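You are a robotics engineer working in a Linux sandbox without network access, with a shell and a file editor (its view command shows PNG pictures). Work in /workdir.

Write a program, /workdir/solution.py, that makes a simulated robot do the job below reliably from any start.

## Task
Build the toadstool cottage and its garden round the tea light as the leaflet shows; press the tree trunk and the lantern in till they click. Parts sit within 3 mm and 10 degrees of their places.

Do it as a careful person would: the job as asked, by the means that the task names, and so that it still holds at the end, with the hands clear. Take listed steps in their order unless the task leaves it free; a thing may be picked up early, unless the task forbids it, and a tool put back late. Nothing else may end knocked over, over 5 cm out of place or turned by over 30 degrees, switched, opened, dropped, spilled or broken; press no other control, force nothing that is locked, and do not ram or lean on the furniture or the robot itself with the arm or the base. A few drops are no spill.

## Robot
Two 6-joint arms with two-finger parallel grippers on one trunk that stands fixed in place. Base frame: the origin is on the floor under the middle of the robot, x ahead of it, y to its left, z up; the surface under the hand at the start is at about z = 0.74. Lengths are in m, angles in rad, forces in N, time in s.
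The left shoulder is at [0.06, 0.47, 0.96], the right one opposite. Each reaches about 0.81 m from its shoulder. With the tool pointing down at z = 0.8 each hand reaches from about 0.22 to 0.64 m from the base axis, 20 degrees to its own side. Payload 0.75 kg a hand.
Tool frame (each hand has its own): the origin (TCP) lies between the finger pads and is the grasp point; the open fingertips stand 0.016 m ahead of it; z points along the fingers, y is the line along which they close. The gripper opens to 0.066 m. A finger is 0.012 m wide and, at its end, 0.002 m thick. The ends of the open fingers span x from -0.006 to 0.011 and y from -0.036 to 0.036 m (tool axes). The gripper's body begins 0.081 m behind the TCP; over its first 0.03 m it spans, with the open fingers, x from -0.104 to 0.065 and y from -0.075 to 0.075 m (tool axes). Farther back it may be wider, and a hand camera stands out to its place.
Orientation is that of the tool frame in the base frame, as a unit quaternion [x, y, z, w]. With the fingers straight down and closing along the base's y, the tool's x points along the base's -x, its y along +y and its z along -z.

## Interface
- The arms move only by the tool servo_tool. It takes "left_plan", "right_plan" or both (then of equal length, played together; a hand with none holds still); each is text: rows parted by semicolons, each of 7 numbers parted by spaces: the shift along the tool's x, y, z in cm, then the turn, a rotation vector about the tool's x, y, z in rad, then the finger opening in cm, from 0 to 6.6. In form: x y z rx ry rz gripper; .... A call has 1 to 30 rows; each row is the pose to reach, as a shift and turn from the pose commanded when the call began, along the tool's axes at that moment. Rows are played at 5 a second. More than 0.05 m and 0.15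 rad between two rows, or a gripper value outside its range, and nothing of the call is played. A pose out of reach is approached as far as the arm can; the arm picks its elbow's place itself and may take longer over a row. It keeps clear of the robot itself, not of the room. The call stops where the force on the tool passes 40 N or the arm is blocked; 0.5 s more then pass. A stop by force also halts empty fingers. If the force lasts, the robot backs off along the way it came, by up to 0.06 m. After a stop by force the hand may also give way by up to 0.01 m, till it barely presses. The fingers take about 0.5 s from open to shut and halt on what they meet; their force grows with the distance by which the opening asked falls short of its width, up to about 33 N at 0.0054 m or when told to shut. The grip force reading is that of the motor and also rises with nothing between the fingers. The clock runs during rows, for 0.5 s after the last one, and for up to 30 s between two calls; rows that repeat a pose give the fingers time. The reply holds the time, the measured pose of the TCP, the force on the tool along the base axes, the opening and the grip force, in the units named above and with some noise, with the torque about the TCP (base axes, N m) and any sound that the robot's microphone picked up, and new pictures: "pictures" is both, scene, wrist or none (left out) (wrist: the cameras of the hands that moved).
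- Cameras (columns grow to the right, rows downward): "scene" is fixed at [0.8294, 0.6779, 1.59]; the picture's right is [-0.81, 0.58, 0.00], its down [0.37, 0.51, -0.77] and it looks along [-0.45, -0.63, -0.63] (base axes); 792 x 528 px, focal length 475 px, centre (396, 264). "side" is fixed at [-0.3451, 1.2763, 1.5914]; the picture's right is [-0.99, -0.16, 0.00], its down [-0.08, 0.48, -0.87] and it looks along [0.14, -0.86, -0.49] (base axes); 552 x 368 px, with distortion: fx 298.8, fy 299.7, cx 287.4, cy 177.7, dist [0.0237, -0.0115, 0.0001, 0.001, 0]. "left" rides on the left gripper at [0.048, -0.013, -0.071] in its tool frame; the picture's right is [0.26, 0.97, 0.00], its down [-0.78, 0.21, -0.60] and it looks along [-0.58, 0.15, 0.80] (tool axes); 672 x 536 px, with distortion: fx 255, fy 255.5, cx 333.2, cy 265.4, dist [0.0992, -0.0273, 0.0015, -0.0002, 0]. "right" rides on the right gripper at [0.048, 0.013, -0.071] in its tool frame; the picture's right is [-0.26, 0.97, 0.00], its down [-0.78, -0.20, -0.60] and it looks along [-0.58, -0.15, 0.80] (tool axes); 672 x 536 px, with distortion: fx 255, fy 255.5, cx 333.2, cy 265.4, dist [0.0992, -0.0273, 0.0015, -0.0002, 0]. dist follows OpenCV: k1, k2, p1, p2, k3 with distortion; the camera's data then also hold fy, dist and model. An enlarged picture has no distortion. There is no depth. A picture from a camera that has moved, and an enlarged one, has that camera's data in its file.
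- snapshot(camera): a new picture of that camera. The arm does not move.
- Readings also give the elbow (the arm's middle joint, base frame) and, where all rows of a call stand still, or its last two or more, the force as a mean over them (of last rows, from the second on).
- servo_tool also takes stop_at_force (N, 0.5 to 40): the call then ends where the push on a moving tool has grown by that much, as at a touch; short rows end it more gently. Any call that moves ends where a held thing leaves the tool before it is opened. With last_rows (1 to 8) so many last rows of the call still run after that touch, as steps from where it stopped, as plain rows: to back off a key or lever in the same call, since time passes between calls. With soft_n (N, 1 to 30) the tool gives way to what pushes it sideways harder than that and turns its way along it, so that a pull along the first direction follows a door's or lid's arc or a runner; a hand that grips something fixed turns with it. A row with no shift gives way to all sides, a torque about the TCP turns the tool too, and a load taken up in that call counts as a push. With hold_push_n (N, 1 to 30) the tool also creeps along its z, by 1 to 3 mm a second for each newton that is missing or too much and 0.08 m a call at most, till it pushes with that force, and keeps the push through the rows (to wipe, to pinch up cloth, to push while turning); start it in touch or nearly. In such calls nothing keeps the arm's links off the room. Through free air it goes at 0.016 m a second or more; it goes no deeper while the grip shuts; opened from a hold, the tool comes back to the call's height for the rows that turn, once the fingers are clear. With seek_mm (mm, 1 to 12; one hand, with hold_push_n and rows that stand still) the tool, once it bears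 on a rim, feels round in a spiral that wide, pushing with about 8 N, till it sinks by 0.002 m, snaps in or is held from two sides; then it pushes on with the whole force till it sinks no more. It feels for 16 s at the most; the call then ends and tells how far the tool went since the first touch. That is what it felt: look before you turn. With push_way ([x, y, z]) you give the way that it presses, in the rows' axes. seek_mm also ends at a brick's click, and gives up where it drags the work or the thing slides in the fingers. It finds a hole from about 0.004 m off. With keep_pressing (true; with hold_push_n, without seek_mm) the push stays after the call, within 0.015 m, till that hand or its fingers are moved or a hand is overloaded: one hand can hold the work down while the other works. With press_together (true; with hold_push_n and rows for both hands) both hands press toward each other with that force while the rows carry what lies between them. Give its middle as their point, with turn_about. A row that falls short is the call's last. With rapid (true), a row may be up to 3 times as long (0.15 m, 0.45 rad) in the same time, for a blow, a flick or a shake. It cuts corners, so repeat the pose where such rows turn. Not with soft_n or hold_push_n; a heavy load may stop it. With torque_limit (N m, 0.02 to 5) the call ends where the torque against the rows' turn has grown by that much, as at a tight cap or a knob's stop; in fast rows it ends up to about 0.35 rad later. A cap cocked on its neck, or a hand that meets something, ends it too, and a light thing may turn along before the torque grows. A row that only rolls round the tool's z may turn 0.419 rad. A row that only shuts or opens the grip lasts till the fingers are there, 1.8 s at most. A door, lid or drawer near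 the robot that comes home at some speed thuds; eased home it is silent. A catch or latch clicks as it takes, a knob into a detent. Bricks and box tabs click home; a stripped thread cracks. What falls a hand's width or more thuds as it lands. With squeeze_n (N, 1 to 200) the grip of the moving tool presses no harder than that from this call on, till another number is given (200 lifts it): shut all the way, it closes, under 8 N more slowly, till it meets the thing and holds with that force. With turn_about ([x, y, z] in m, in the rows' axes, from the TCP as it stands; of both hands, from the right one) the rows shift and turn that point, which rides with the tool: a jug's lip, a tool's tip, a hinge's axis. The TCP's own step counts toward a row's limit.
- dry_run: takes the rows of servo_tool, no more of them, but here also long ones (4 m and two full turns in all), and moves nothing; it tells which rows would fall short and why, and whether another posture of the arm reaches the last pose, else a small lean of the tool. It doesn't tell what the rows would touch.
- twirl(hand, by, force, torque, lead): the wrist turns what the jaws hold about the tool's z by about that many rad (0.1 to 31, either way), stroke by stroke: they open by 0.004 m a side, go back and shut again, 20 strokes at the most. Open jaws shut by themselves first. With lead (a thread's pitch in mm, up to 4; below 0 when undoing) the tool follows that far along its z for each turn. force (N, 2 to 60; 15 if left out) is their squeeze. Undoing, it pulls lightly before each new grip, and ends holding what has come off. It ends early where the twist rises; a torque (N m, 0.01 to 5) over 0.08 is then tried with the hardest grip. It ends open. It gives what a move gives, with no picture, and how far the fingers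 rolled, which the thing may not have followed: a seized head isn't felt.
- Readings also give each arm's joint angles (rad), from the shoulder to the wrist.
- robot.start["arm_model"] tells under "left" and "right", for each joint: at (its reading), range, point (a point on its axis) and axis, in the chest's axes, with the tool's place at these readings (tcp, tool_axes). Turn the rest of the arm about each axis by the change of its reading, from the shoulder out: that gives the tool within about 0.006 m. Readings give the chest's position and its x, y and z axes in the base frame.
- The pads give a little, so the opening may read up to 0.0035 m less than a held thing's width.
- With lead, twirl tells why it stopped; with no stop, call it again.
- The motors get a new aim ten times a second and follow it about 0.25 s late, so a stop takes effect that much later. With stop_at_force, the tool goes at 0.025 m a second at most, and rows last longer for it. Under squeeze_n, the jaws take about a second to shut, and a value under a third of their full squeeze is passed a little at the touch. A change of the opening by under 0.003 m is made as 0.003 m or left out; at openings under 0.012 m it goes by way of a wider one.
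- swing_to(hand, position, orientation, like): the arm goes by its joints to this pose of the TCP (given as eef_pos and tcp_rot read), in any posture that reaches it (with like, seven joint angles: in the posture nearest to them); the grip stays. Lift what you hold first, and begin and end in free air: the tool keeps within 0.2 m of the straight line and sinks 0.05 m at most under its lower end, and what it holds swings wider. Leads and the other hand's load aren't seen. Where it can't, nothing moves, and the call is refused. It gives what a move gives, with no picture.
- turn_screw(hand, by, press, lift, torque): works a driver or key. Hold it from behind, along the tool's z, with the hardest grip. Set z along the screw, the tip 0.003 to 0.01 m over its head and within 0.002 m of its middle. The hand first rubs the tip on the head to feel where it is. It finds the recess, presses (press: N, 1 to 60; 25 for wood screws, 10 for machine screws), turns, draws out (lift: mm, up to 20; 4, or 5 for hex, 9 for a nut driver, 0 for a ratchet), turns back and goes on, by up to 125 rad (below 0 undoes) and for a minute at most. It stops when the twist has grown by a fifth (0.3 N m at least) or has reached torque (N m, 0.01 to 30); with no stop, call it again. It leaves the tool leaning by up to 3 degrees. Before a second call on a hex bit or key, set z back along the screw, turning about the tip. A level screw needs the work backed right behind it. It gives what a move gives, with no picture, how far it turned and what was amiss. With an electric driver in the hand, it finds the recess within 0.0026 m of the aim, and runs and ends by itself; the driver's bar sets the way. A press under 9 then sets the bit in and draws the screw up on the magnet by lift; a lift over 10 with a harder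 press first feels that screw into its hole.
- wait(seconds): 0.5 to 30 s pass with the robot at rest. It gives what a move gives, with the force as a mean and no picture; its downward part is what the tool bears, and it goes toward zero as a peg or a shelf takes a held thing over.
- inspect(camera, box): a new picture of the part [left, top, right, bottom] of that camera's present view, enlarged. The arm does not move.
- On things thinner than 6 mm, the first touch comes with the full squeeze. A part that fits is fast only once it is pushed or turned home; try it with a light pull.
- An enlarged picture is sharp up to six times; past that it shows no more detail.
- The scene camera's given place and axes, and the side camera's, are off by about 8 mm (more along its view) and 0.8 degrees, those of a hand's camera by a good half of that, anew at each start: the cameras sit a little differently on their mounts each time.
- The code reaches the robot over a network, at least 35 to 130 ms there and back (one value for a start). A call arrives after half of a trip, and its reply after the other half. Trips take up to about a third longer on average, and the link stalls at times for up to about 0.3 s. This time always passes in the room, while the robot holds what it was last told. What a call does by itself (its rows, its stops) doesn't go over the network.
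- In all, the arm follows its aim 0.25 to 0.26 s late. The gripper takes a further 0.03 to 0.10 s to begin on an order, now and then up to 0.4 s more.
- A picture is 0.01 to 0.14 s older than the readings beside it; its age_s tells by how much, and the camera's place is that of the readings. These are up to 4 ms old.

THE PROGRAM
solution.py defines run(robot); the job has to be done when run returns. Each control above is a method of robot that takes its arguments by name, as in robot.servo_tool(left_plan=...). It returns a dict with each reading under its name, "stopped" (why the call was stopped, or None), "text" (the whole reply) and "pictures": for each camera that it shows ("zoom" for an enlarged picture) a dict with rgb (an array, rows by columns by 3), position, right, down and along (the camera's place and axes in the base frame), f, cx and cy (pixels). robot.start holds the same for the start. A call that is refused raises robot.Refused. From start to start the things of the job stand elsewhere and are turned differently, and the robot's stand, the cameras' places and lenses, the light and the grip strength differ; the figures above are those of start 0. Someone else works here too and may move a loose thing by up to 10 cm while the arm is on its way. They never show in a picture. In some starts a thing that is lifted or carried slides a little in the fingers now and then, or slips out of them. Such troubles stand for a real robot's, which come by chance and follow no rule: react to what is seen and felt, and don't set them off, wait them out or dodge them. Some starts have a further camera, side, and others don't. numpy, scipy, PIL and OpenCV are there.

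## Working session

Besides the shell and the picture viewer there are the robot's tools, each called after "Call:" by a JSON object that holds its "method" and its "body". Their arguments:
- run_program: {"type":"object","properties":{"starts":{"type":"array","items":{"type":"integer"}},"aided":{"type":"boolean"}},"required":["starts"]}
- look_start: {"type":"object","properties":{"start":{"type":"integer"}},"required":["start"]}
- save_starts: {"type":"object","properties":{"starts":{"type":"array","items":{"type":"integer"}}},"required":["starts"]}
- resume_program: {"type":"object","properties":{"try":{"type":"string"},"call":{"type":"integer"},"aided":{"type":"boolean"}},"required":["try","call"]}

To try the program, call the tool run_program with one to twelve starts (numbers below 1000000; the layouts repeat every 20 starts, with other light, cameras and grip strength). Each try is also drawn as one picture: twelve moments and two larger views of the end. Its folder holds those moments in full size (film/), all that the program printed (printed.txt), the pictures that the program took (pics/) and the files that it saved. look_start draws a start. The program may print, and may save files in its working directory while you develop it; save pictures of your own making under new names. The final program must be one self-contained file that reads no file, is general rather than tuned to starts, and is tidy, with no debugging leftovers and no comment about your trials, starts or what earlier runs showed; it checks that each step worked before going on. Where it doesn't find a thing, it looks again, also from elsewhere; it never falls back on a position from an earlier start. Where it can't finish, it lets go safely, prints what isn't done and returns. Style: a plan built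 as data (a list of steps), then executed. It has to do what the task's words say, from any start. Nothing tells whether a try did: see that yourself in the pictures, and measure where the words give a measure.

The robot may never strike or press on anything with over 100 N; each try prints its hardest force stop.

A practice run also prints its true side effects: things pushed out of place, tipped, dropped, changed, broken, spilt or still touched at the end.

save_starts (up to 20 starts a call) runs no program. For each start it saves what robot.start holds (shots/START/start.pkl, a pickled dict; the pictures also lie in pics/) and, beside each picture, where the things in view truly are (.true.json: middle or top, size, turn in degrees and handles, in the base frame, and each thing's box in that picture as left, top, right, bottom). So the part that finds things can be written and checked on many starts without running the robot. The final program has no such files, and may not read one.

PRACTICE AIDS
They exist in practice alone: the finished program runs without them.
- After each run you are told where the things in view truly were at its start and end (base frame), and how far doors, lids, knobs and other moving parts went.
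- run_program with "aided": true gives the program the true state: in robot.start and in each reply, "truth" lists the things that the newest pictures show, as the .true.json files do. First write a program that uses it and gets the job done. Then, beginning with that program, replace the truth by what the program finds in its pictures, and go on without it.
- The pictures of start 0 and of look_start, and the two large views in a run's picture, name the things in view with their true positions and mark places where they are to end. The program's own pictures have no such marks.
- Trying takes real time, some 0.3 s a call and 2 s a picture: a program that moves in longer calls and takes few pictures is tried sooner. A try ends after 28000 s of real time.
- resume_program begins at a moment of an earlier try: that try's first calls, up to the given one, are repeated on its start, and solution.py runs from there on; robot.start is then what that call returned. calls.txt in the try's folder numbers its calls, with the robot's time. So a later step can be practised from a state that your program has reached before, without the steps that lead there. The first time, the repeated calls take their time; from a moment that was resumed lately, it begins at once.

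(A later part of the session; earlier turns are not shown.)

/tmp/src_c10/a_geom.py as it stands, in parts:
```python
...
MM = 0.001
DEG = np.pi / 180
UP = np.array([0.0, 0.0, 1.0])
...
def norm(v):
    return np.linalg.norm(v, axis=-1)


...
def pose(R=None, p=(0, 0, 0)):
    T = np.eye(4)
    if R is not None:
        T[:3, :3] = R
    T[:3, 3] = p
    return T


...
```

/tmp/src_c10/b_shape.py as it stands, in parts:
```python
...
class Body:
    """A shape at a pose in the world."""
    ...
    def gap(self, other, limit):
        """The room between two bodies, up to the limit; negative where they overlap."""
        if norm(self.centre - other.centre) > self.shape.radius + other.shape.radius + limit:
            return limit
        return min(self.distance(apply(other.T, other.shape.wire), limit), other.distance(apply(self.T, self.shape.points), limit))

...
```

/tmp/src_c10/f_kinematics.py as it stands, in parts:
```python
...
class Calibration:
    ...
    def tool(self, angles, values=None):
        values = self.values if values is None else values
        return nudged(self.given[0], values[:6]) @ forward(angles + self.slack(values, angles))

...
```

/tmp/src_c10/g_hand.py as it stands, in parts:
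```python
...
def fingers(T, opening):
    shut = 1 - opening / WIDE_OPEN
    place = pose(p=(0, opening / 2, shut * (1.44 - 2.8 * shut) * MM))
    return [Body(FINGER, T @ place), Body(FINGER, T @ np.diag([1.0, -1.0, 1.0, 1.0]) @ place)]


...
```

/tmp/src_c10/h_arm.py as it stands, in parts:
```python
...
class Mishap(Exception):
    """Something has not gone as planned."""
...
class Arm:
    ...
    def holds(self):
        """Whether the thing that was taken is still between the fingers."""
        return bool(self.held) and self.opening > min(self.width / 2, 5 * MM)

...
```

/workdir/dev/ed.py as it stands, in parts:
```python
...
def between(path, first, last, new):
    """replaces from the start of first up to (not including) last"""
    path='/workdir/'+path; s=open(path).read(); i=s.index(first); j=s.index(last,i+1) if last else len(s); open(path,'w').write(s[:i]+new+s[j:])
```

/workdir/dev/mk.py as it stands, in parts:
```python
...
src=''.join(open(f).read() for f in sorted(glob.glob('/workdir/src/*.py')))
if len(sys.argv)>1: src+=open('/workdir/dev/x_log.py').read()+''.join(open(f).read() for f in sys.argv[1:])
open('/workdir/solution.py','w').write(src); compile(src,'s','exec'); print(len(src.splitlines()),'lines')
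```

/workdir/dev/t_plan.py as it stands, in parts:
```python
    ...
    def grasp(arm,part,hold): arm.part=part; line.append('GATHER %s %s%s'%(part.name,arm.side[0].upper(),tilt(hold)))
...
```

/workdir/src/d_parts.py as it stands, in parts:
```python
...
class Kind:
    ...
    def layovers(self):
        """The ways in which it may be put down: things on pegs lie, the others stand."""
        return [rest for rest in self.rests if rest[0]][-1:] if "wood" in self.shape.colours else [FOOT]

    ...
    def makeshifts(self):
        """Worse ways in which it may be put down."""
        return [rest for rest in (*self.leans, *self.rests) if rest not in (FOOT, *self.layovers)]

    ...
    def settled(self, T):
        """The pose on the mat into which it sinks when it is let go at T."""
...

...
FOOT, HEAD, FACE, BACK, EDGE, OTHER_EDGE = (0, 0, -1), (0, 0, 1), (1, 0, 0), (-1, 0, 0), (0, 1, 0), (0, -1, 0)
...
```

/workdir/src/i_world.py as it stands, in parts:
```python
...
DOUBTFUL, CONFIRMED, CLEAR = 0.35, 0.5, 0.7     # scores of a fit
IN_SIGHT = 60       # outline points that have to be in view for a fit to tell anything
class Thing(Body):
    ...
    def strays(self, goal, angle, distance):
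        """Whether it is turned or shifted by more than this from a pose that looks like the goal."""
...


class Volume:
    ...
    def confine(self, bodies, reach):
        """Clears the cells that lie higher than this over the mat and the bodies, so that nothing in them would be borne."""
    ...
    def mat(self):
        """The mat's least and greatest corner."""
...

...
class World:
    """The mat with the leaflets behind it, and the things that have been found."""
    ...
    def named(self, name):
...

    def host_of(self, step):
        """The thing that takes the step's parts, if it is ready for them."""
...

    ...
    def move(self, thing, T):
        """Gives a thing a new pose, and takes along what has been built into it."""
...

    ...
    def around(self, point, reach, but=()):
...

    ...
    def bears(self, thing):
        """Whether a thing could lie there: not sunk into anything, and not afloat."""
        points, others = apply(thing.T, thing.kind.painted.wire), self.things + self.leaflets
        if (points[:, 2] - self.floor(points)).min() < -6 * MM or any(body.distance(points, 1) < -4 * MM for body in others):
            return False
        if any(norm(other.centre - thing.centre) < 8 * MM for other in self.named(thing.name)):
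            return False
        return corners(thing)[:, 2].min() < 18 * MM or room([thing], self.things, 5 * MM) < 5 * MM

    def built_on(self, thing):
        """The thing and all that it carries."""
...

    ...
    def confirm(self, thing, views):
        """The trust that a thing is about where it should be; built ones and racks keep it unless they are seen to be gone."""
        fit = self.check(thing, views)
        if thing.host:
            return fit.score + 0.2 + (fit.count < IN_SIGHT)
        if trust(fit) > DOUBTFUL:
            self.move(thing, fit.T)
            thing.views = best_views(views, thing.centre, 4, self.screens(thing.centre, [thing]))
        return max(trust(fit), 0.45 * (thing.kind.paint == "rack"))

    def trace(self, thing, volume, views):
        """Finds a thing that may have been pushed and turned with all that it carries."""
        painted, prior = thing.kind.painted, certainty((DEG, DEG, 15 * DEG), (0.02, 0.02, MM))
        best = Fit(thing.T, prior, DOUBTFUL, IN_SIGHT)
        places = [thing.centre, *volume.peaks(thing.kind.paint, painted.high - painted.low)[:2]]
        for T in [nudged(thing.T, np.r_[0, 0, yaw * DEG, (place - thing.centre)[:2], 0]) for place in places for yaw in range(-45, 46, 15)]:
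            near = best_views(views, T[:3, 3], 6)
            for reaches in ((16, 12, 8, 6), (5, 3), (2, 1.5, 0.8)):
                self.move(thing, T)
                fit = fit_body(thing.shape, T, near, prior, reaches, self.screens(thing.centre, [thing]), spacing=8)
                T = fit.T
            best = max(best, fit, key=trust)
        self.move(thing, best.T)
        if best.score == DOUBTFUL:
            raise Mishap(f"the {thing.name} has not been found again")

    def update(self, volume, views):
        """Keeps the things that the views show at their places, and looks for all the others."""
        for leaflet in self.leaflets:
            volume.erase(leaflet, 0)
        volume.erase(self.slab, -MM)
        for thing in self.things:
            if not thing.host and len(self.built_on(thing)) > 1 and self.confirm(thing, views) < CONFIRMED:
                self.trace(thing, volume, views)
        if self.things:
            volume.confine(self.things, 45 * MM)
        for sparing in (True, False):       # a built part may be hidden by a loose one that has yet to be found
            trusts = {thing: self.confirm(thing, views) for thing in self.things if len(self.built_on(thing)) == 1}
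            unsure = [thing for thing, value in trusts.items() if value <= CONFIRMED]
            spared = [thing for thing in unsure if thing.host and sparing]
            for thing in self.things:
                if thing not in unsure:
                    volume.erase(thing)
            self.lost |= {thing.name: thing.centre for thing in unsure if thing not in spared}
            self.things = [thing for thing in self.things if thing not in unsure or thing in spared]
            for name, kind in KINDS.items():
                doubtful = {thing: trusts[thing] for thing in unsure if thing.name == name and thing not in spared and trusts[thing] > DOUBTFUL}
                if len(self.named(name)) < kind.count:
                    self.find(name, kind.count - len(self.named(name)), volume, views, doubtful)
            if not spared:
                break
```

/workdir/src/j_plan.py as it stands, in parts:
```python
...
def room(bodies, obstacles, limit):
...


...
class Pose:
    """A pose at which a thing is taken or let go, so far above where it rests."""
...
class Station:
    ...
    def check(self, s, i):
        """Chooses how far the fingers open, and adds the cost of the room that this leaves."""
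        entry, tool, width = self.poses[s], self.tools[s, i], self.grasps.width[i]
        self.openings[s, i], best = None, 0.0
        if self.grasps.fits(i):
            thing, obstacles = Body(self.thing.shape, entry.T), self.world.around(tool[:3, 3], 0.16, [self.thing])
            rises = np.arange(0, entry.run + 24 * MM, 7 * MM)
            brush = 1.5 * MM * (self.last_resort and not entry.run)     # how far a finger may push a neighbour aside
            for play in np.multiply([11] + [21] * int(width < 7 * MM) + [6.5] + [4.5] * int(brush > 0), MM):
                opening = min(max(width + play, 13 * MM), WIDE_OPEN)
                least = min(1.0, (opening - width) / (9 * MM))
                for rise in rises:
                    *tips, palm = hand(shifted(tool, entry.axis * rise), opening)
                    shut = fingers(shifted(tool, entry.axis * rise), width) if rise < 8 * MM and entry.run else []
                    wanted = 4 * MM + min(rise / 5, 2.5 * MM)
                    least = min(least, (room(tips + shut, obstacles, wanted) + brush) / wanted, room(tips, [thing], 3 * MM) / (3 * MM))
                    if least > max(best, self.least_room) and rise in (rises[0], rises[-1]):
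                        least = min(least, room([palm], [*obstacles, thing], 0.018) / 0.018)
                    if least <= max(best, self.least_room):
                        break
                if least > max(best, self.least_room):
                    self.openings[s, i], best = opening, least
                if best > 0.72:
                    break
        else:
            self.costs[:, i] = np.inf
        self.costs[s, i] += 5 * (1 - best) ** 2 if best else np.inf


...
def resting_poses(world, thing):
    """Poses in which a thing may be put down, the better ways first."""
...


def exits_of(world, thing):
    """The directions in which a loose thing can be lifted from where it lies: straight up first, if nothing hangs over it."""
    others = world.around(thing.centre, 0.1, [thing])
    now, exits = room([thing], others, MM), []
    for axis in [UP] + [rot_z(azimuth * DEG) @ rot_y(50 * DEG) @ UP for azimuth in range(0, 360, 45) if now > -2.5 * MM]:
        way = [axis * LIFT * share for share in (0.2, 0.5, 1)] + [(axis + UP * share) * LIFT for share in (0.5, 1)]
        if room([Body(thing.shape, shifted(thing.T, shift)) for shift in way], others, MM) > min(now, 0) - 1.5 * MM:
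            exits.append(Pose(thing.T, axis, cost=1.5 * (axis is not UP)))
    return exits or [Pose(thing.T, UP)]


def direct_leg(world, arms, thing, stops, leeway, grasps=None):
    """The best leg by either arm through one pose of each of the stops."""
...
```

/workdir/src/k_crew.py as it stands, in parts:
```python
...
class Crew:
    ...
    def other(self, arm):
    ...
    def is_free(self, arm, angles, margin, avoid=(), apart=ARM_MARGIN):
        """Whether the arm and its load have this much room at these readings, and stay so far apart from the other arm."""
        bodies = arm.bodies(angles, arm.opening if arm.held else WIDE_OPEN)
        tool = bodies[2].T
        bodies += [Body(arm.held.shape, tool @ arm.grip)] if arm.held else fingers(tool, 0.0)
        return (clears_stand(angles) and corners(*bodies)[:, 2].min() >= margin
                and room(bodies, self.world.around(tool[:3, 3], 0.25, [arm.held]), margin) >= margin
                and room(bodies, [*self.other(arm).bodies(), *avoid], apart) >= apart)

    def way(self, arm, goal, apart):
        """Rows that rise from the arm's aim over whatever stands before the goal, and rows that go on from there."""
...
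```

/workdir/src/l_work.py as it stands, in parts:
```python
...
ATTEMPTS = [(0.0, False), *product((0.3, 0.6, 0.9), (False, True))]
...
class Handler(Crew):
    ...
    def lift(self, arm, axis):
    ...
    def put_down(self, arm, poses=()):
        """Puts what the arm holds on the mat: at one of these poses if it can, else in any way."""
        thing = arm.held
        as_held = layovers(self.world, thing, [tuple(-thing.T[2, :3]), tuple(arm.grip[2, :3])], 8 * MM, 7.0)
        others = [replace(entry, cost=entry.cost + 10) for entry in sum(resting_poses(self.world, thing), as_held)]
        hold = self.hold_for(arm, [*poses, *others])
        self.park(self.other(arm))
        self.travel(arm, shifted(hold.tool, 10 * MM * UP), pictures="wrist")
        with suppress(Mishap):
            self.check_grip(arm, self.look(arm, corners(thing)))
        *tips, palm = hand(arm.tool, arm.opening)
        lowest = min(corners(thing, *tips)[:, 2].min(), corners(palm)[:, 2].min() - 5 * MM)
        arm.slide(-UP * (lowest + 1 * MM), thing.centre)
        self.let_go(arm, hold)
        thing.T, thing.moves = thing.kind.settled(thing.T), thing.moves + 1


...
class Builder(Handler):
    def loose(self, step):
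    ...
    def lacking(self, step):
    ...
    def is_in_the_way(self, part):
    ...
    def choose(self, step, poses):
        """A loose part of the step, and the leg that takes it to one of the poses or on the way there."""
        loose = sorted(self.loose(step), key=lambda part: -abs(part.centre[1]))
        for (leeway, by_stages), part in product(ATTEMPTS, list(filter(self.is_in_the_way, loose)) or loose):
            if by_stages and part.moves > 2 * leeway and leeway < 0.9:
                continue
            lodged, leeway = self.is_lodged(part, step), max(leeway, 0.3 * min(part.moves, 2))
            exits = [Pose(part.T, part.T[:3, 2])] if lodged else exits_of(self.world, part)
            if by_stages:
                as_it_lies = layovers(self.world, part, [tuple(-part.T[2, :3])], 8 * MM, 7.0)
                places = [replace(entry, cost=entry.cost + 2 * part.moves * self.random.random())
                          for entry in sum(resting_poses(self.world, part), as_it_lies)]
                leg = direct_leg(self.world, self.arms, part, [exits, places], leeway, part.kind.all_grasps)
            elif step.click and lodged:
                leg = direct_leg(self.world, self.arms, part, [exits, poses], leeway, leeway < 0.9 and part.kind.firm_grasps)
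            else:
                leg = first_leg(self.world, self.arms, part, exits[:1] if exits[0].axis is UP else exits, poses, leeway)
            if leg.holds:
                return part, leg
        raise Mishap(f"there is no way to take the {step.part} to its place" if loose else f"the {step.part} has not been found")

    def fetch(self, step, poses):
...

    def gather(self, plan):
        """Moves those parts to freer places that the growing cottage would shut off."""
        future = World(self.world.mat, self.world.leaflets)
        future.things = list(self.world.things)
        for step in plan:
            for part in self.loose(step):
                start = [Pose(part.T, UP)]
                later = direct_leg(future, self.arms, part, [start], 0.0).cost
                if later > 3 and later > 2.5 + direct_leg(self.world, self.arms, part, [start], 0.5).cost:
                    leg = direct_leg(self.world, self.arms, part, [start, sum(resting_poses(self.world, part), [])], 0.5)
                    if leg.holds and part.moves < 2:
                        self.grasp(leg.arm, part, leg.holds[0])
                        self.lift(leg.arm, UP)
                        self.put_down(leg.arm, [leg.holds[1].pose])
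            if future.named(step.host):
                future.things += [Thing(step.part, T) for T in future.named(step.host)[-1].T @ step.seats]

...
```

```bash
cd /workdir; cat > /tmp/e.py <<'E'
import sys; sys.path.insert(0,'/workdir/dev'); from ed import *
f='src/d_parts.py'
sub(f,'return [rest for rest in (*self.leans, *self.rests) if rest not in (FOOT, *self.layovers)]','return self.leans or [rest for rest in self.rests if rest not in (FOOT, *self.layovers)]')
f='src/i_world.py'
sub(f,'if any(norm(other.centre - thing.centre) < 8 * MM for other in self.named(thing.name)):','if any(norm(other.centre - thing.centre) < 8 * MM or other.gap(thing, MM) < -2 * MM for other in self.named(thing.name)):')
sub(f,'''            return fit.score + 0.2 + (fit.count < IN_SIGHT)
''','''            knocked = fit.count > 2 * IN_SIGHT and thing.strays(fit.T, 12 * DEG, 3.5 * MM)
            return 0.0 if knocked else fit.score + 0.2 + (fit.count < IN_SIGHT)
''')
sub(f,'''        """Finds a thing that may have been pushed and turned with all that it carries."""''','''        """Looks for a thing that may have been pushed and turned with all that it carries; tells whether it was found."""''')
sub(f,'''        if best.score == DOUBTFUL:
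            raise Mishap(f"the {thing.name} has not been found again")
''','''        return best.score > DOUBTFUL
''')
between(f,'        for thing in self.things:\n            if not thing.host and len(self.built_on','            for thing in self.things:\n                if thing not in unsure','''        if self.things:
            volume.confine(self.things, 45 * MM)
        for sparing in (True, False):       # a built part may be hidden by a loose one that has yet to be found
            carriers = [thing for thing in self.things if len(self.built_on(thing)) > 1]
            astray = [thing for thing in carriers
                      if not (thing.host or self.confirm(thing, views) > CONFIRMED or self.trace(thing, volume, views))]
            if astray and not sparing:
                raise Mishap(f"the {astray[0].name} has not been found again")
            trusts = {thing: self.confirm(thing, views) for thing in self.things if thing not in carriers or thing.name == "roof"}
            trusts |= {part: 0.0 for thing in carriers if trusts.get(thing, 1) <= CONFIRMED for part in self.built_on(thing)}
            unsure = [thing for thing, value in trusts.items() if value <= CONFIRMED]
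            spared = [thing for thing in unsure if thing.host and sparing]
''')
sub(f,'''            if not spared:
''','''            if not (spared or astray):
''')
f='src/k_crew.py'
sub(f,'''        bodies += [Body(arm.held.shape, tool @ arm.grip)] if arm.held else fingers(tool, 0.0)
''','''        bodies += [Body(arm.held.shape, tool @ arm.grip)] if arm.held else fingers(tool, 0.0)
        load = self.world.built_on(arm.held) if arm.held else []
''')
sub(f,'0.25, [arm.held]), margin)','0.25, load), margin)')
f='src/j_plan.py'
sub(f,'''            thing, obstacles = Body(self.thing.shape, entry.T), self.world.around(tool[:3, 3], 0.16, [self.thing])
''','''            thing, load = Body(self.thing.shape, entry.T), self.world.built_on(self.thing)
            obstacles = self.world.around(tool[:3, 3], 0.16, load) + [Body(part.shape, entry.T @ part.seat) for part in load[1:]]
''')
sub(f,'brush = 1.5 * MM *','brush = 3 * MM *')
sub(f,'others = world.around(thing.centre, 0.1, [thing])','others = world.around(thing.centre, 0.1, world.built_on(thing))')
f='src/l_work.py'
sub(f,'''        thing.T, thing.moves = thing.kind.settled(thing.T), thing.moves + 1
''','''        self.world.move(thing, thing.kind.settled(thing.T))
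        thing.moves += 1

    def staging_leg(self, part, exits, leeway):
        """A leg that only takes a part to a free place on the mat."""
        places, makeshifts = resting_poses(self.world, part)
        if len(self.world.built_on(part)) == 1:
            places += makeshifts + layovers(self.world, part, [tuple(-part.T[2, :3])], 8 * MM, 7.0)
        places = [replace(entry, cost=entry.cost + 2 * part.moves * self.random.random()) for entry in places]
        return direct_leg(self.world, self.arms, part, [exits, places], leeway, part.kind.all_grasps)

    def set_aside(self, part, leeways=(0.3, 0.6, 0.9)):
        """Moves a part to a free place, if there is a way."""
        for leeway in leeways:
            leg = self.staging_leg(part, exits_of(self.world, part), leeway)
            if leg.holds:
                self.grasp(leg.arm, part, leg.holds[0])
                self.lift(leg.arm, leg.holds[0].pose.axis)
                return self.put_down(leg.arm, [leg.holds[1].pose])
''')
between(f,'                as_it_lies = ','            elif step.click and lodged','''                leg = self.staging_leg(part, exits, leeway)
''')
sub(f,'''        for (leeway, by_stages), part in product(ATTEMPTS, list(filter(self.is_in_the_way, loose)) or loose):
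''','''        if len(loose) < self.lacking(step):
            raise Mishap(f"a {step.part} has not been found")
        for (leeway, by_stages), part in product(ATTEMPTS, list(filter(self.is_in_the_way, loose)) or loose):
''')
sub(f,'''        raise Mishap(f"there is no way to take the {step.part} to its place" if loose else f"the {step.part} has not been found")
''','''        if step.host == "wall":
            self.uncover(loose, self.world.host_of(step))
        raise Mishap(f"there is no way to take the {step.part} to its place")

    def uncover(self, parts, wall):
        """Takes the wall off again, with what sits in its slots, if one of these parts has fallen into it or against it."""
        if room(parts, [wall], 5 * MM) < 5 * MM and not any(roof.host for roof in self.world.named("roof")):
            wall.host = None
            self.set_aside(wall)
''')
between(f,'    def gather(','            if future.named(step.host):','''    def gather(self, plan):
        """Moves those parts to freer places that lie on the cottage before their turn, or that it would shut off as it grows."""
        future = World(self.world.mat, self.world.leaflets)
        future.things = list(self.world.things)
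        for k, step in enumerate(plan):
            for part in self.loose(step) if any(map(self.lacking, plan[:k])) else ():
                start = [Pose(part.T, UP)]
                later = direct_leg(future, self.arms, part, [start], 0.0).cost
                if self.is_in_the_way(part):
                    self.set_aside(part)
                elif later > 3 and part.moves < 2 and later > 2.5 + direct_leg(self.world, self.arms, part, [start], 0.5).cost:
                    self.set_aside(part, [0.5])
''')
E
dev/py /tmp/e.py && dev/py dev/mk.py; sed -n '/def gather/,/def build/p' src/l_work.py; cat dev/t_plan.py | head -40
```

```text
2538 lines
    def gather(self, plan):
        """Moves those parts to freer places that lie on the cottage before their turn, or that it would shut off as it grows."""
        future = World(self.world.mat, self.world.leaflets)
        future.things = list(self.world.things)
        for k, step in enumerate(plan):
            for part in self.loose(step) if any(map(self.lacking, plan[:k])) else ():
                start = [Pose(part.T, UP)]
                later = direct_leg(future, self.arms, part, [start], 0.0).cost
                if self.is_in_the_way(part):
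                    self.set_aside(part)
                elif later > 3 and part.moves < 2 and later > 2.5 + direct_leg(self.world, self.arms, part, [start], 0.5).cost:
                    self.set_aside(part, [0.5])
            if future.named(step.host):
                future.things += [Thing(step.part, T) for T in future.named(step.host)[-1].T @ step.seats]

    def build(self, step):
# t_plan.py [layout ...]: plans the whole job on surveyed worlds
from off import *
def tilt(h): return '%.0f%s'%(np.degrees(np.arccos(-h.tool[2,2])),'' if h.tool[2,0]<=0.02 else 'u')
def simulate(b,label,stop=None,brief=2.9):
    line=[]; t0=time.time(); W=b.world
    def grasp(arm,part,hold): arm.part=part; line.append('GATHER %s %s%s'%(part.name,arm.side[0].upper(),tilt(hold)))
    b.grasp=grasp; b.lift=lambda *a:0; b.put_down=lambda arm,poses:(setattr(arm.part,"T",arm.part.kind.settled(poses[0].T)),setattr(arm.part,'moves',1))
    b.gather(PLAN); line.append('[%.0fs]'%(time.time()-t0))
    for step in PLAN:
        n=0
        while b.lacking(step):
            t1=time.time(); seats=b.world.vacancies(step); goals=seat_poses(step,seats); n+=1
            try:
                if n>10: raise Mishap()
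                th,l=b.choose(step,goals); h=l.holds[-1]; th.T=h.pose.T
                if l.cost>brief or not h.pose.final: line.append(f"{step.part[:4]}:{l.cost:.1f}{l.arm.side[0].upper()}{tilt(l.holds[0])}>{tilt(h)}"+('~' if not h.pose.final else f"d{h.pose.drop*1e3:.0f}" if h.pose.drop else '')+(f"[{time.time()-t1:.0f}s]" if time.time()-t1>6 else ''))
                if not h.pose.final: th.moves+=1; th.T=th.kind.settled(th.T); continue
            except Mishap as e:
                loose=b.loose(step)
                if stop and loose: return step,loose,goals
                line.append(step.part.upper()+(':NONE' if loose else ':MISSING'))
                if not loose: loose=[Thing(step.part,np.eye(4))]; W.things.append(loose[0])
                th=loose[0]; th.T=seats[0]
            W.join(th,b.world.host_of(step),step.seats)
    print(label,'%.0fs'%(time.time()-t0),' '.join(line))
if __name__=='__main__':
    for s in sys.argv[1:]: simulate(offline('good',int(s)),s)
```

```bash
cd /workdir; ls; wc -l src/*.py solution.py; cat dev/go; cat dev/x_debug.py
```

```text
dev
pics
runs
shots
solution.py
src
start0
    94 src/a_geom.py
   188 src/b_shape.py
   165 src/c_view.py
   233 src/d_parts.py
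   147 src/e_fit.py
   172 src/f_kinematics.py
    26 src/g_hand.py
   265 src/h_arm.py
   338 src/i_world.py
   274 src/j_plan.py
   211 src/k_crew.py
   425 src/l_work.py
  2538 solution.py
  5076 total
#!/bin/bash
# go [run k [until]] : debug build; with run and k it resumes there
cd /workdir
if [ -n "$2" ]; then
  dev/py -c "
import pickle,re
st=pickle.load(open('runs/$1/state%02d.pkl'%$2,'rb')); c=st.get('call')
try: off=int(open('runs/$1/offset').read())
except: off=0
print('resume $1 at call',c and c+off)
open('/tmp/res.py','w').write('RESUME=(\"$1\",$2); UNTIL=${3:-99}; open(\"offset\",\"w\").write(\"%s\")\n'%((c or ${CALL:-0})+off))"
else echo "UNTIL=${1:-99}" > /tmp/res.py; fi
dev/py dev/mk.py dev/x_debug.py /tmp/res.py

import traceback, os, copy, sys
DBG=dict(n=0,robot=None,t0=time.time())
def P(*a): print(f"[{DBG['robot'].n-1}]",*a,flush=True)
def mmdeg(d): return 'd(%5.1f %5.1f %5.1f)mm (%5.1f %5.1f %5.1f)deg'%(*(d[3:]*1e3),*(d[:3]/DEG))
def overlay(view,bodies,others,label):
    im=view.rgb[:,:,::-1].copy()
    for b in bodies:
        e=find_edges(view,b,1e-3,others)
        if e is not None:
            for p,s,ql in zip(view.project(e.points),e.support,e.quality):
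                cv2.circle(im,tuple(np.int32(p*8)),11,(0,255,0) if s>0.5 else (0,200,255) if s>0.25 else (0,0,255) if ql>0.25 else (255,0,255),-1,cv2.LINE_AA,3)
    im=cv2.resize(im,(504,402),interpolation=cv2.INTER_AREA); cv2.putText(im,label,(5,20),0,0.6,(0,0,255),2); return im
def wrap(cls,name):
    def deco(f):
        old=getattr(cls,name); setattr(cls,name,lambda s,*a,**k:f(old,s,*a,**k))
    return deco
@wrap(Crew,'measure')
def _(old,s,thing,views,*a,**k):
    T0=thing.T.copy(); fit=None
    try: fit=old(s,thing,views,*a,**k)
    finally:
        DBG['n']+=1; n=DBG['n']; others=s.world.screens(thing.centre,[thing])
        zs=[v for v in views if v.lens is None][-2:] if thing.name!='base' else views[-4:][::2]
        zs=zs if len(zs)>1 else views[-2:]
        if fit: P(f'  m{n} {thing.name} s={fit.score:.2f} n={fit.count}',mmdeg(difference(thing.T,T0)),'doubt %.2f'%(doubt_of(fit.information)*1e3)) if thing.host is None and thing.name!='base' or fit.score<0.6 or norm(difference(thing.T,T0)[3:])>0.4e-3 else 0
        else: P(f'  m{n} {thing.name} FAILED')
        cv2.imwrite(f'm{n:03d}.jpg',np.hstack([overlay(v,[thing],others,f'm{n} {thing.name}') for v in zs]),[1,85])
        note(DBG['robot'],'measure',n=n,name=thing.name,T0=T0,T=thing.T,views=[(v.T,getattr(v,'call',None)) for v in views],world=[(t.name,t.T) for t in s.world.things],screens=[[(b.shape is FINGER,b.shape is PALM,b.T) for b in v.screens] for v in views],balance=[v.balance for v in views])
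    return fit
@wrap(Crew,'anchor')
def _(old,s,views,thing):
    T0=views[0].T; old(s,views,thing); d=apply(views[0].T@inverse(T0),thing.centre)-thing.centre; d=d@T0[:3,:3]
    if norm(d[:2])>0.25e-3: P('    anchor',d*1e3)
@wrap(Fitting,'sight')
def _(old,s):
    old(s); d=difference(s.part.T,s.goal); P('    height %.1f aside %.2f turn %.1f'%(s.height*1e3,norm(sideways(d[3:],s.axis))*1e3,norm(d[:3])/DEG))
@wrap(Arm,'press')
def _(old,s,force,point):
    p0=apply(s.tool,PAD); old(s,force,point); P('  press',force,'F',s.force,'M',s.torque,'moved',(apply(s.tool,PAD)-p0)*1e3,'lag',(s.aim-s.angles+sag(s.angles))*1e3)
@wrap(Arm,'correct')
def _(old,s,*a):
    DBG['corr']=DBG.get('corr',0)+1; old(s,*a)
@wrap(Arm,'settle')
def _(old,s,step,point,axis,tol):
    DBG['corr']=0; local=apply(inverse(s.tool),point); old(s,step,point,axis,tol); P('  settle',s.side,mmdeg(step),'x%d'%DBG['corr'],'left',(point+step[3:]-apply(s.tool,local))*1e3)
@wrap(Arm,'slide')
def _(old,s,shift,point,*a,**k):
    local=apply(inverse(s.tool),point); old(s,shift,point,*a,**k); P('  slide',s.side,shift*1e3,'short',(point+shift-apply(s.tool,local))*1e3,'F',s.force)
@wrap(Arm,'play')
def _(old,s,aims,span=None,**k):
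    try: old(s,aims,span,**k)
    finally:
        extra={a:b for a,b in s.reply.items() if 'sound' in a or 'heard' in a}
        lines=[l for l in s.reply['text'].splitlines() if not l.startswith(('clock','left_','right_','chest','stops so far','left j','right j'))]
        if lines or extra: P('  TEXT',lines,extra)
    if span is not None and span==0: P('  fingers',s.side,'span %.1f opening %.1f'%(span*1e3,s.opening*1e3),'grip',s.reply[s.side+'_gripper_force'])
@wrap(Arm,'look')
def _(old,s):
    v=old(s)
    if len(s.calibration.samples)>11 and (not v.sighting or not v.sighting.placed): P('  look',s.side,'NO GRID' if not v.sighting else 'unplaced')
    return v
@wrap(View,'__init__')
def _(old,s,picture,T):
    old(s,picture,T); s.call=picture.get('call')
@wrap(Handler,'grasp')
def _(old,s,arm,thing,hold,*more):
    P('PICK',thing.name,arm.side,thing.centre*1e3,'tilt %.0f'%np.degrees(np.arccos(min(1,-hold.tool[2,2]))),'w %.1f open %.1f'%(hold.width*1e3,hold.opening*1e3),'q',arm.calibration.angles(hold.tool))
    try: old(s,arm,thing,hold,*more)
    except Surprise as e: P('SURPRISE',e); raise
    P('  held',mmdeg(difference(arm.grip,inverse(hold.tool)@hold.pose.T@pose(inverse(hold.pose.T)[:3,:3]@hold.pose.T[:3,:3]))) if thing.kind.turns==1 else '', 'pad in thing',apply(inverse(arm.grip),PAD)*1e3)
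@wrap(Handler,'hold_for')
def _(old,s,arm,poses):
    h=old(s,arm,poses); P('PLACE',arm.held.name,h.pose.T[:3,3]*1e3,'tilt %.0f drop %.0f open %.1f'%(np.degrees(np.arccos(min(1,-h.tool[2,2]))),h.pose.drop*1e3,h.opening*1e3),'q',arm.calibration.angles(h.tool)); return h
def state_of(b):
    things=b.world.things
    st=DBG['robot'].start; first={k:v for k,v in st.items() if k!='pictures'}|dict(pictures={c:{a:v for a,v in p.items() if a!='rgb'} for c,p in st['pictures'].items()})
    return dict(first=first,call=DBG['robot'].last_move,things=[(t.name,t.T,things.index(t.host) if t.host else None) for t in things],seats=[t.seat for t in things],mat=b.world.mat,leaflets=[x.shape.points for x in b.world.leaflets],
        arms=[dict(aim=a.aim,aim_known=a.aim_known,pull=a.pull,span=a.span,mat_colours=a.mat_colours,cal=a.calibration.__dict__|dict(samples=[x.__dict__ for x in a.calibration.samples])) for a in b.arms])
def restore(b,st):
    b.world=World(st['mat'],[Body(Shape([solid('white',p/MM)]),np.eye(4)) for p in st['leaflets']]); b.world.things=[Thing(n,T) for n,T,_ in st['things']]
    for t,(_,_,h) in zip(b.world.things,st['things']): t.host=None if h is None else b.world.things[h]
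    for k,t in enumerate(b.world.things): t.seat=st['seats'][k] if 'seats' in st else inverse(t.host.T)@t.T if t.host else None
    for a,d in zip(b.arms,st['arms']):
        cal=d.pop('cal'); a.__dict__.update(d); a.calibration.__dict__.update(cal); a.calibration.samples=[Sighting(**x) for x in cal['samples']]
@wrap(Builder,'build')
def _(old,s,step):
    before=[t for t in s.world.things if t.host]; k=len(before)
    if not os.path.exists(f'state{k:02d}.pkl') or k==0: pickle.dump(state_of(s),open(f'state{k:02d}.pkl','wb'))
    P('=====',k,step.part,'real %.0f'%(time.time()-DBG['t0']),'clock',max(a.reply['clock'] for a in s.arms)); old(s,step)
    pickle.dump(state_of(s),open(f'state{k+1:02d}.pkl','wb'))
@wrap(World,'join')
def _(old,s,t,host,seats):
    d=min((difference(inverse(host.T)@t.T,t.kind.nearest(T,inverse(host.T)@t.T)) for T in seats),key=lambda d:norm(d[3:])); P('SEATED',t.name,mmdeg(d)); old(s,t,host,seats)
_print=print
def print(*a,**k):
    _print(*a,**k)
    if a and str(a[0]).startswith('Looking') and not isinstance(sys.exc_info()[1],Mishap): _print('Error',traceback.format_exc()[-1500:])
@wrap(World,'update')
def _(old,s,*a):
    T0={t:t.T for t in s.things}; old(s,*a)
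    P('CONFIRM',DBG.pop('conf',[]))
    P('SURVEY',99+DBG['rounds'],'new:',[(t.name,np.round(t.centre*1e3).tolist(),round(angle_between(t.T[:3,2],UP)/DEG)) for t in s.things if t not in T0] if T0 else len(s.things),'lack',[k for k in KINDS if len(s.named(k))<KINDS[k].count],'moved',[(t.name,round(float(norm(t.T[:3,3]-T0[t][:3,3]))*1e3,1)) for t in s.things if t in T0 and norm(t.T[:3,3]-T0[t][:3,3])>1.5e-3])
@wrap(Builder,'recover')
def _(old,s):
    if DBG.get('skip'): DBG['skip']-=1
    else: old(s)
@wrap(Crew,'survey')
def _(old,s):
    if DBG.get('skip'): DBG['skip']-=1; return
    DBG['rounds']=DBG.get('rounds',0)+1
    if DBG['rounds']>MAXROUNDS: raise RuntimeError('too many rounds')
    pickle.dump(state_of(s),open(f'state{99+DBG["rounds"]}.pkl','wb'))
    old(s)
_fb=fit_body
@wrap(World,'confirm')
def _(old,s,thing,views):
    global fit_body
    T0=thing.T; got=[]
    fit_body=lambda *a,**k:(got.append(_fb(*a,**k)),got[-1])[1]
    try: r=old(s,thing,views)
    finally: fit_body=_fb
    if thing.host or not r: DBG.setdefault('conf',[]).append('%s %.2f/%d %.1f'%(thing.name,got[0].score,got[0].count,norm(got[0].T[:3,3]-T0[:3,3])*1e3))
    return r
MAXROUNDS=8
_run=run
RESUME=None; UNTIL=99
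def run(robot):
    DBG['robot']=robot=Logged(robot)
    try:
        if RESUME is None and UNTIL==99: _run(robot)
        else:
            if RESUME:
                first=pickle.load(open(f'/workdir/runs/{RESUME[0]}/state{RESUME[1]:02d}.pkl','rb')).get('first') or pickle.load(open(f'/workdir/runs/{RESUME[0]}/log.pkl','rb'))[3]
                for c,p in first['pictures'].items(): p['rgb']=np.zeros((536,672,3),'u1')
                now=robot.start; robot.start=first; b=Builder(robot)
                for a in b.arms: a.read(now)
                restore(b,pickle.load(open(f'/workdir/runs/{RESUME[0]}/state{RESUME[1]:02d}.pkl','rb'))); b.surveys=1
            else: b=Builder(robot)
            if RESUME: DBG['skip']=2
            b.work(PLAN[:UNTIL]); P('UNDONE',[st.part for st in PLAN if b.lacking(st)])
    except Exception as e: print(''.join(l for l in traceback.format_tb(e.__traceback__) if 'in _\n' not in l and 'lambda' not in l and 'in run' not in l).replace('~','').replace('^',''),repr(e))
    P('END real %.0f'%(time.time()-DBG['t0']))
    print(' '*1500+'.')
```

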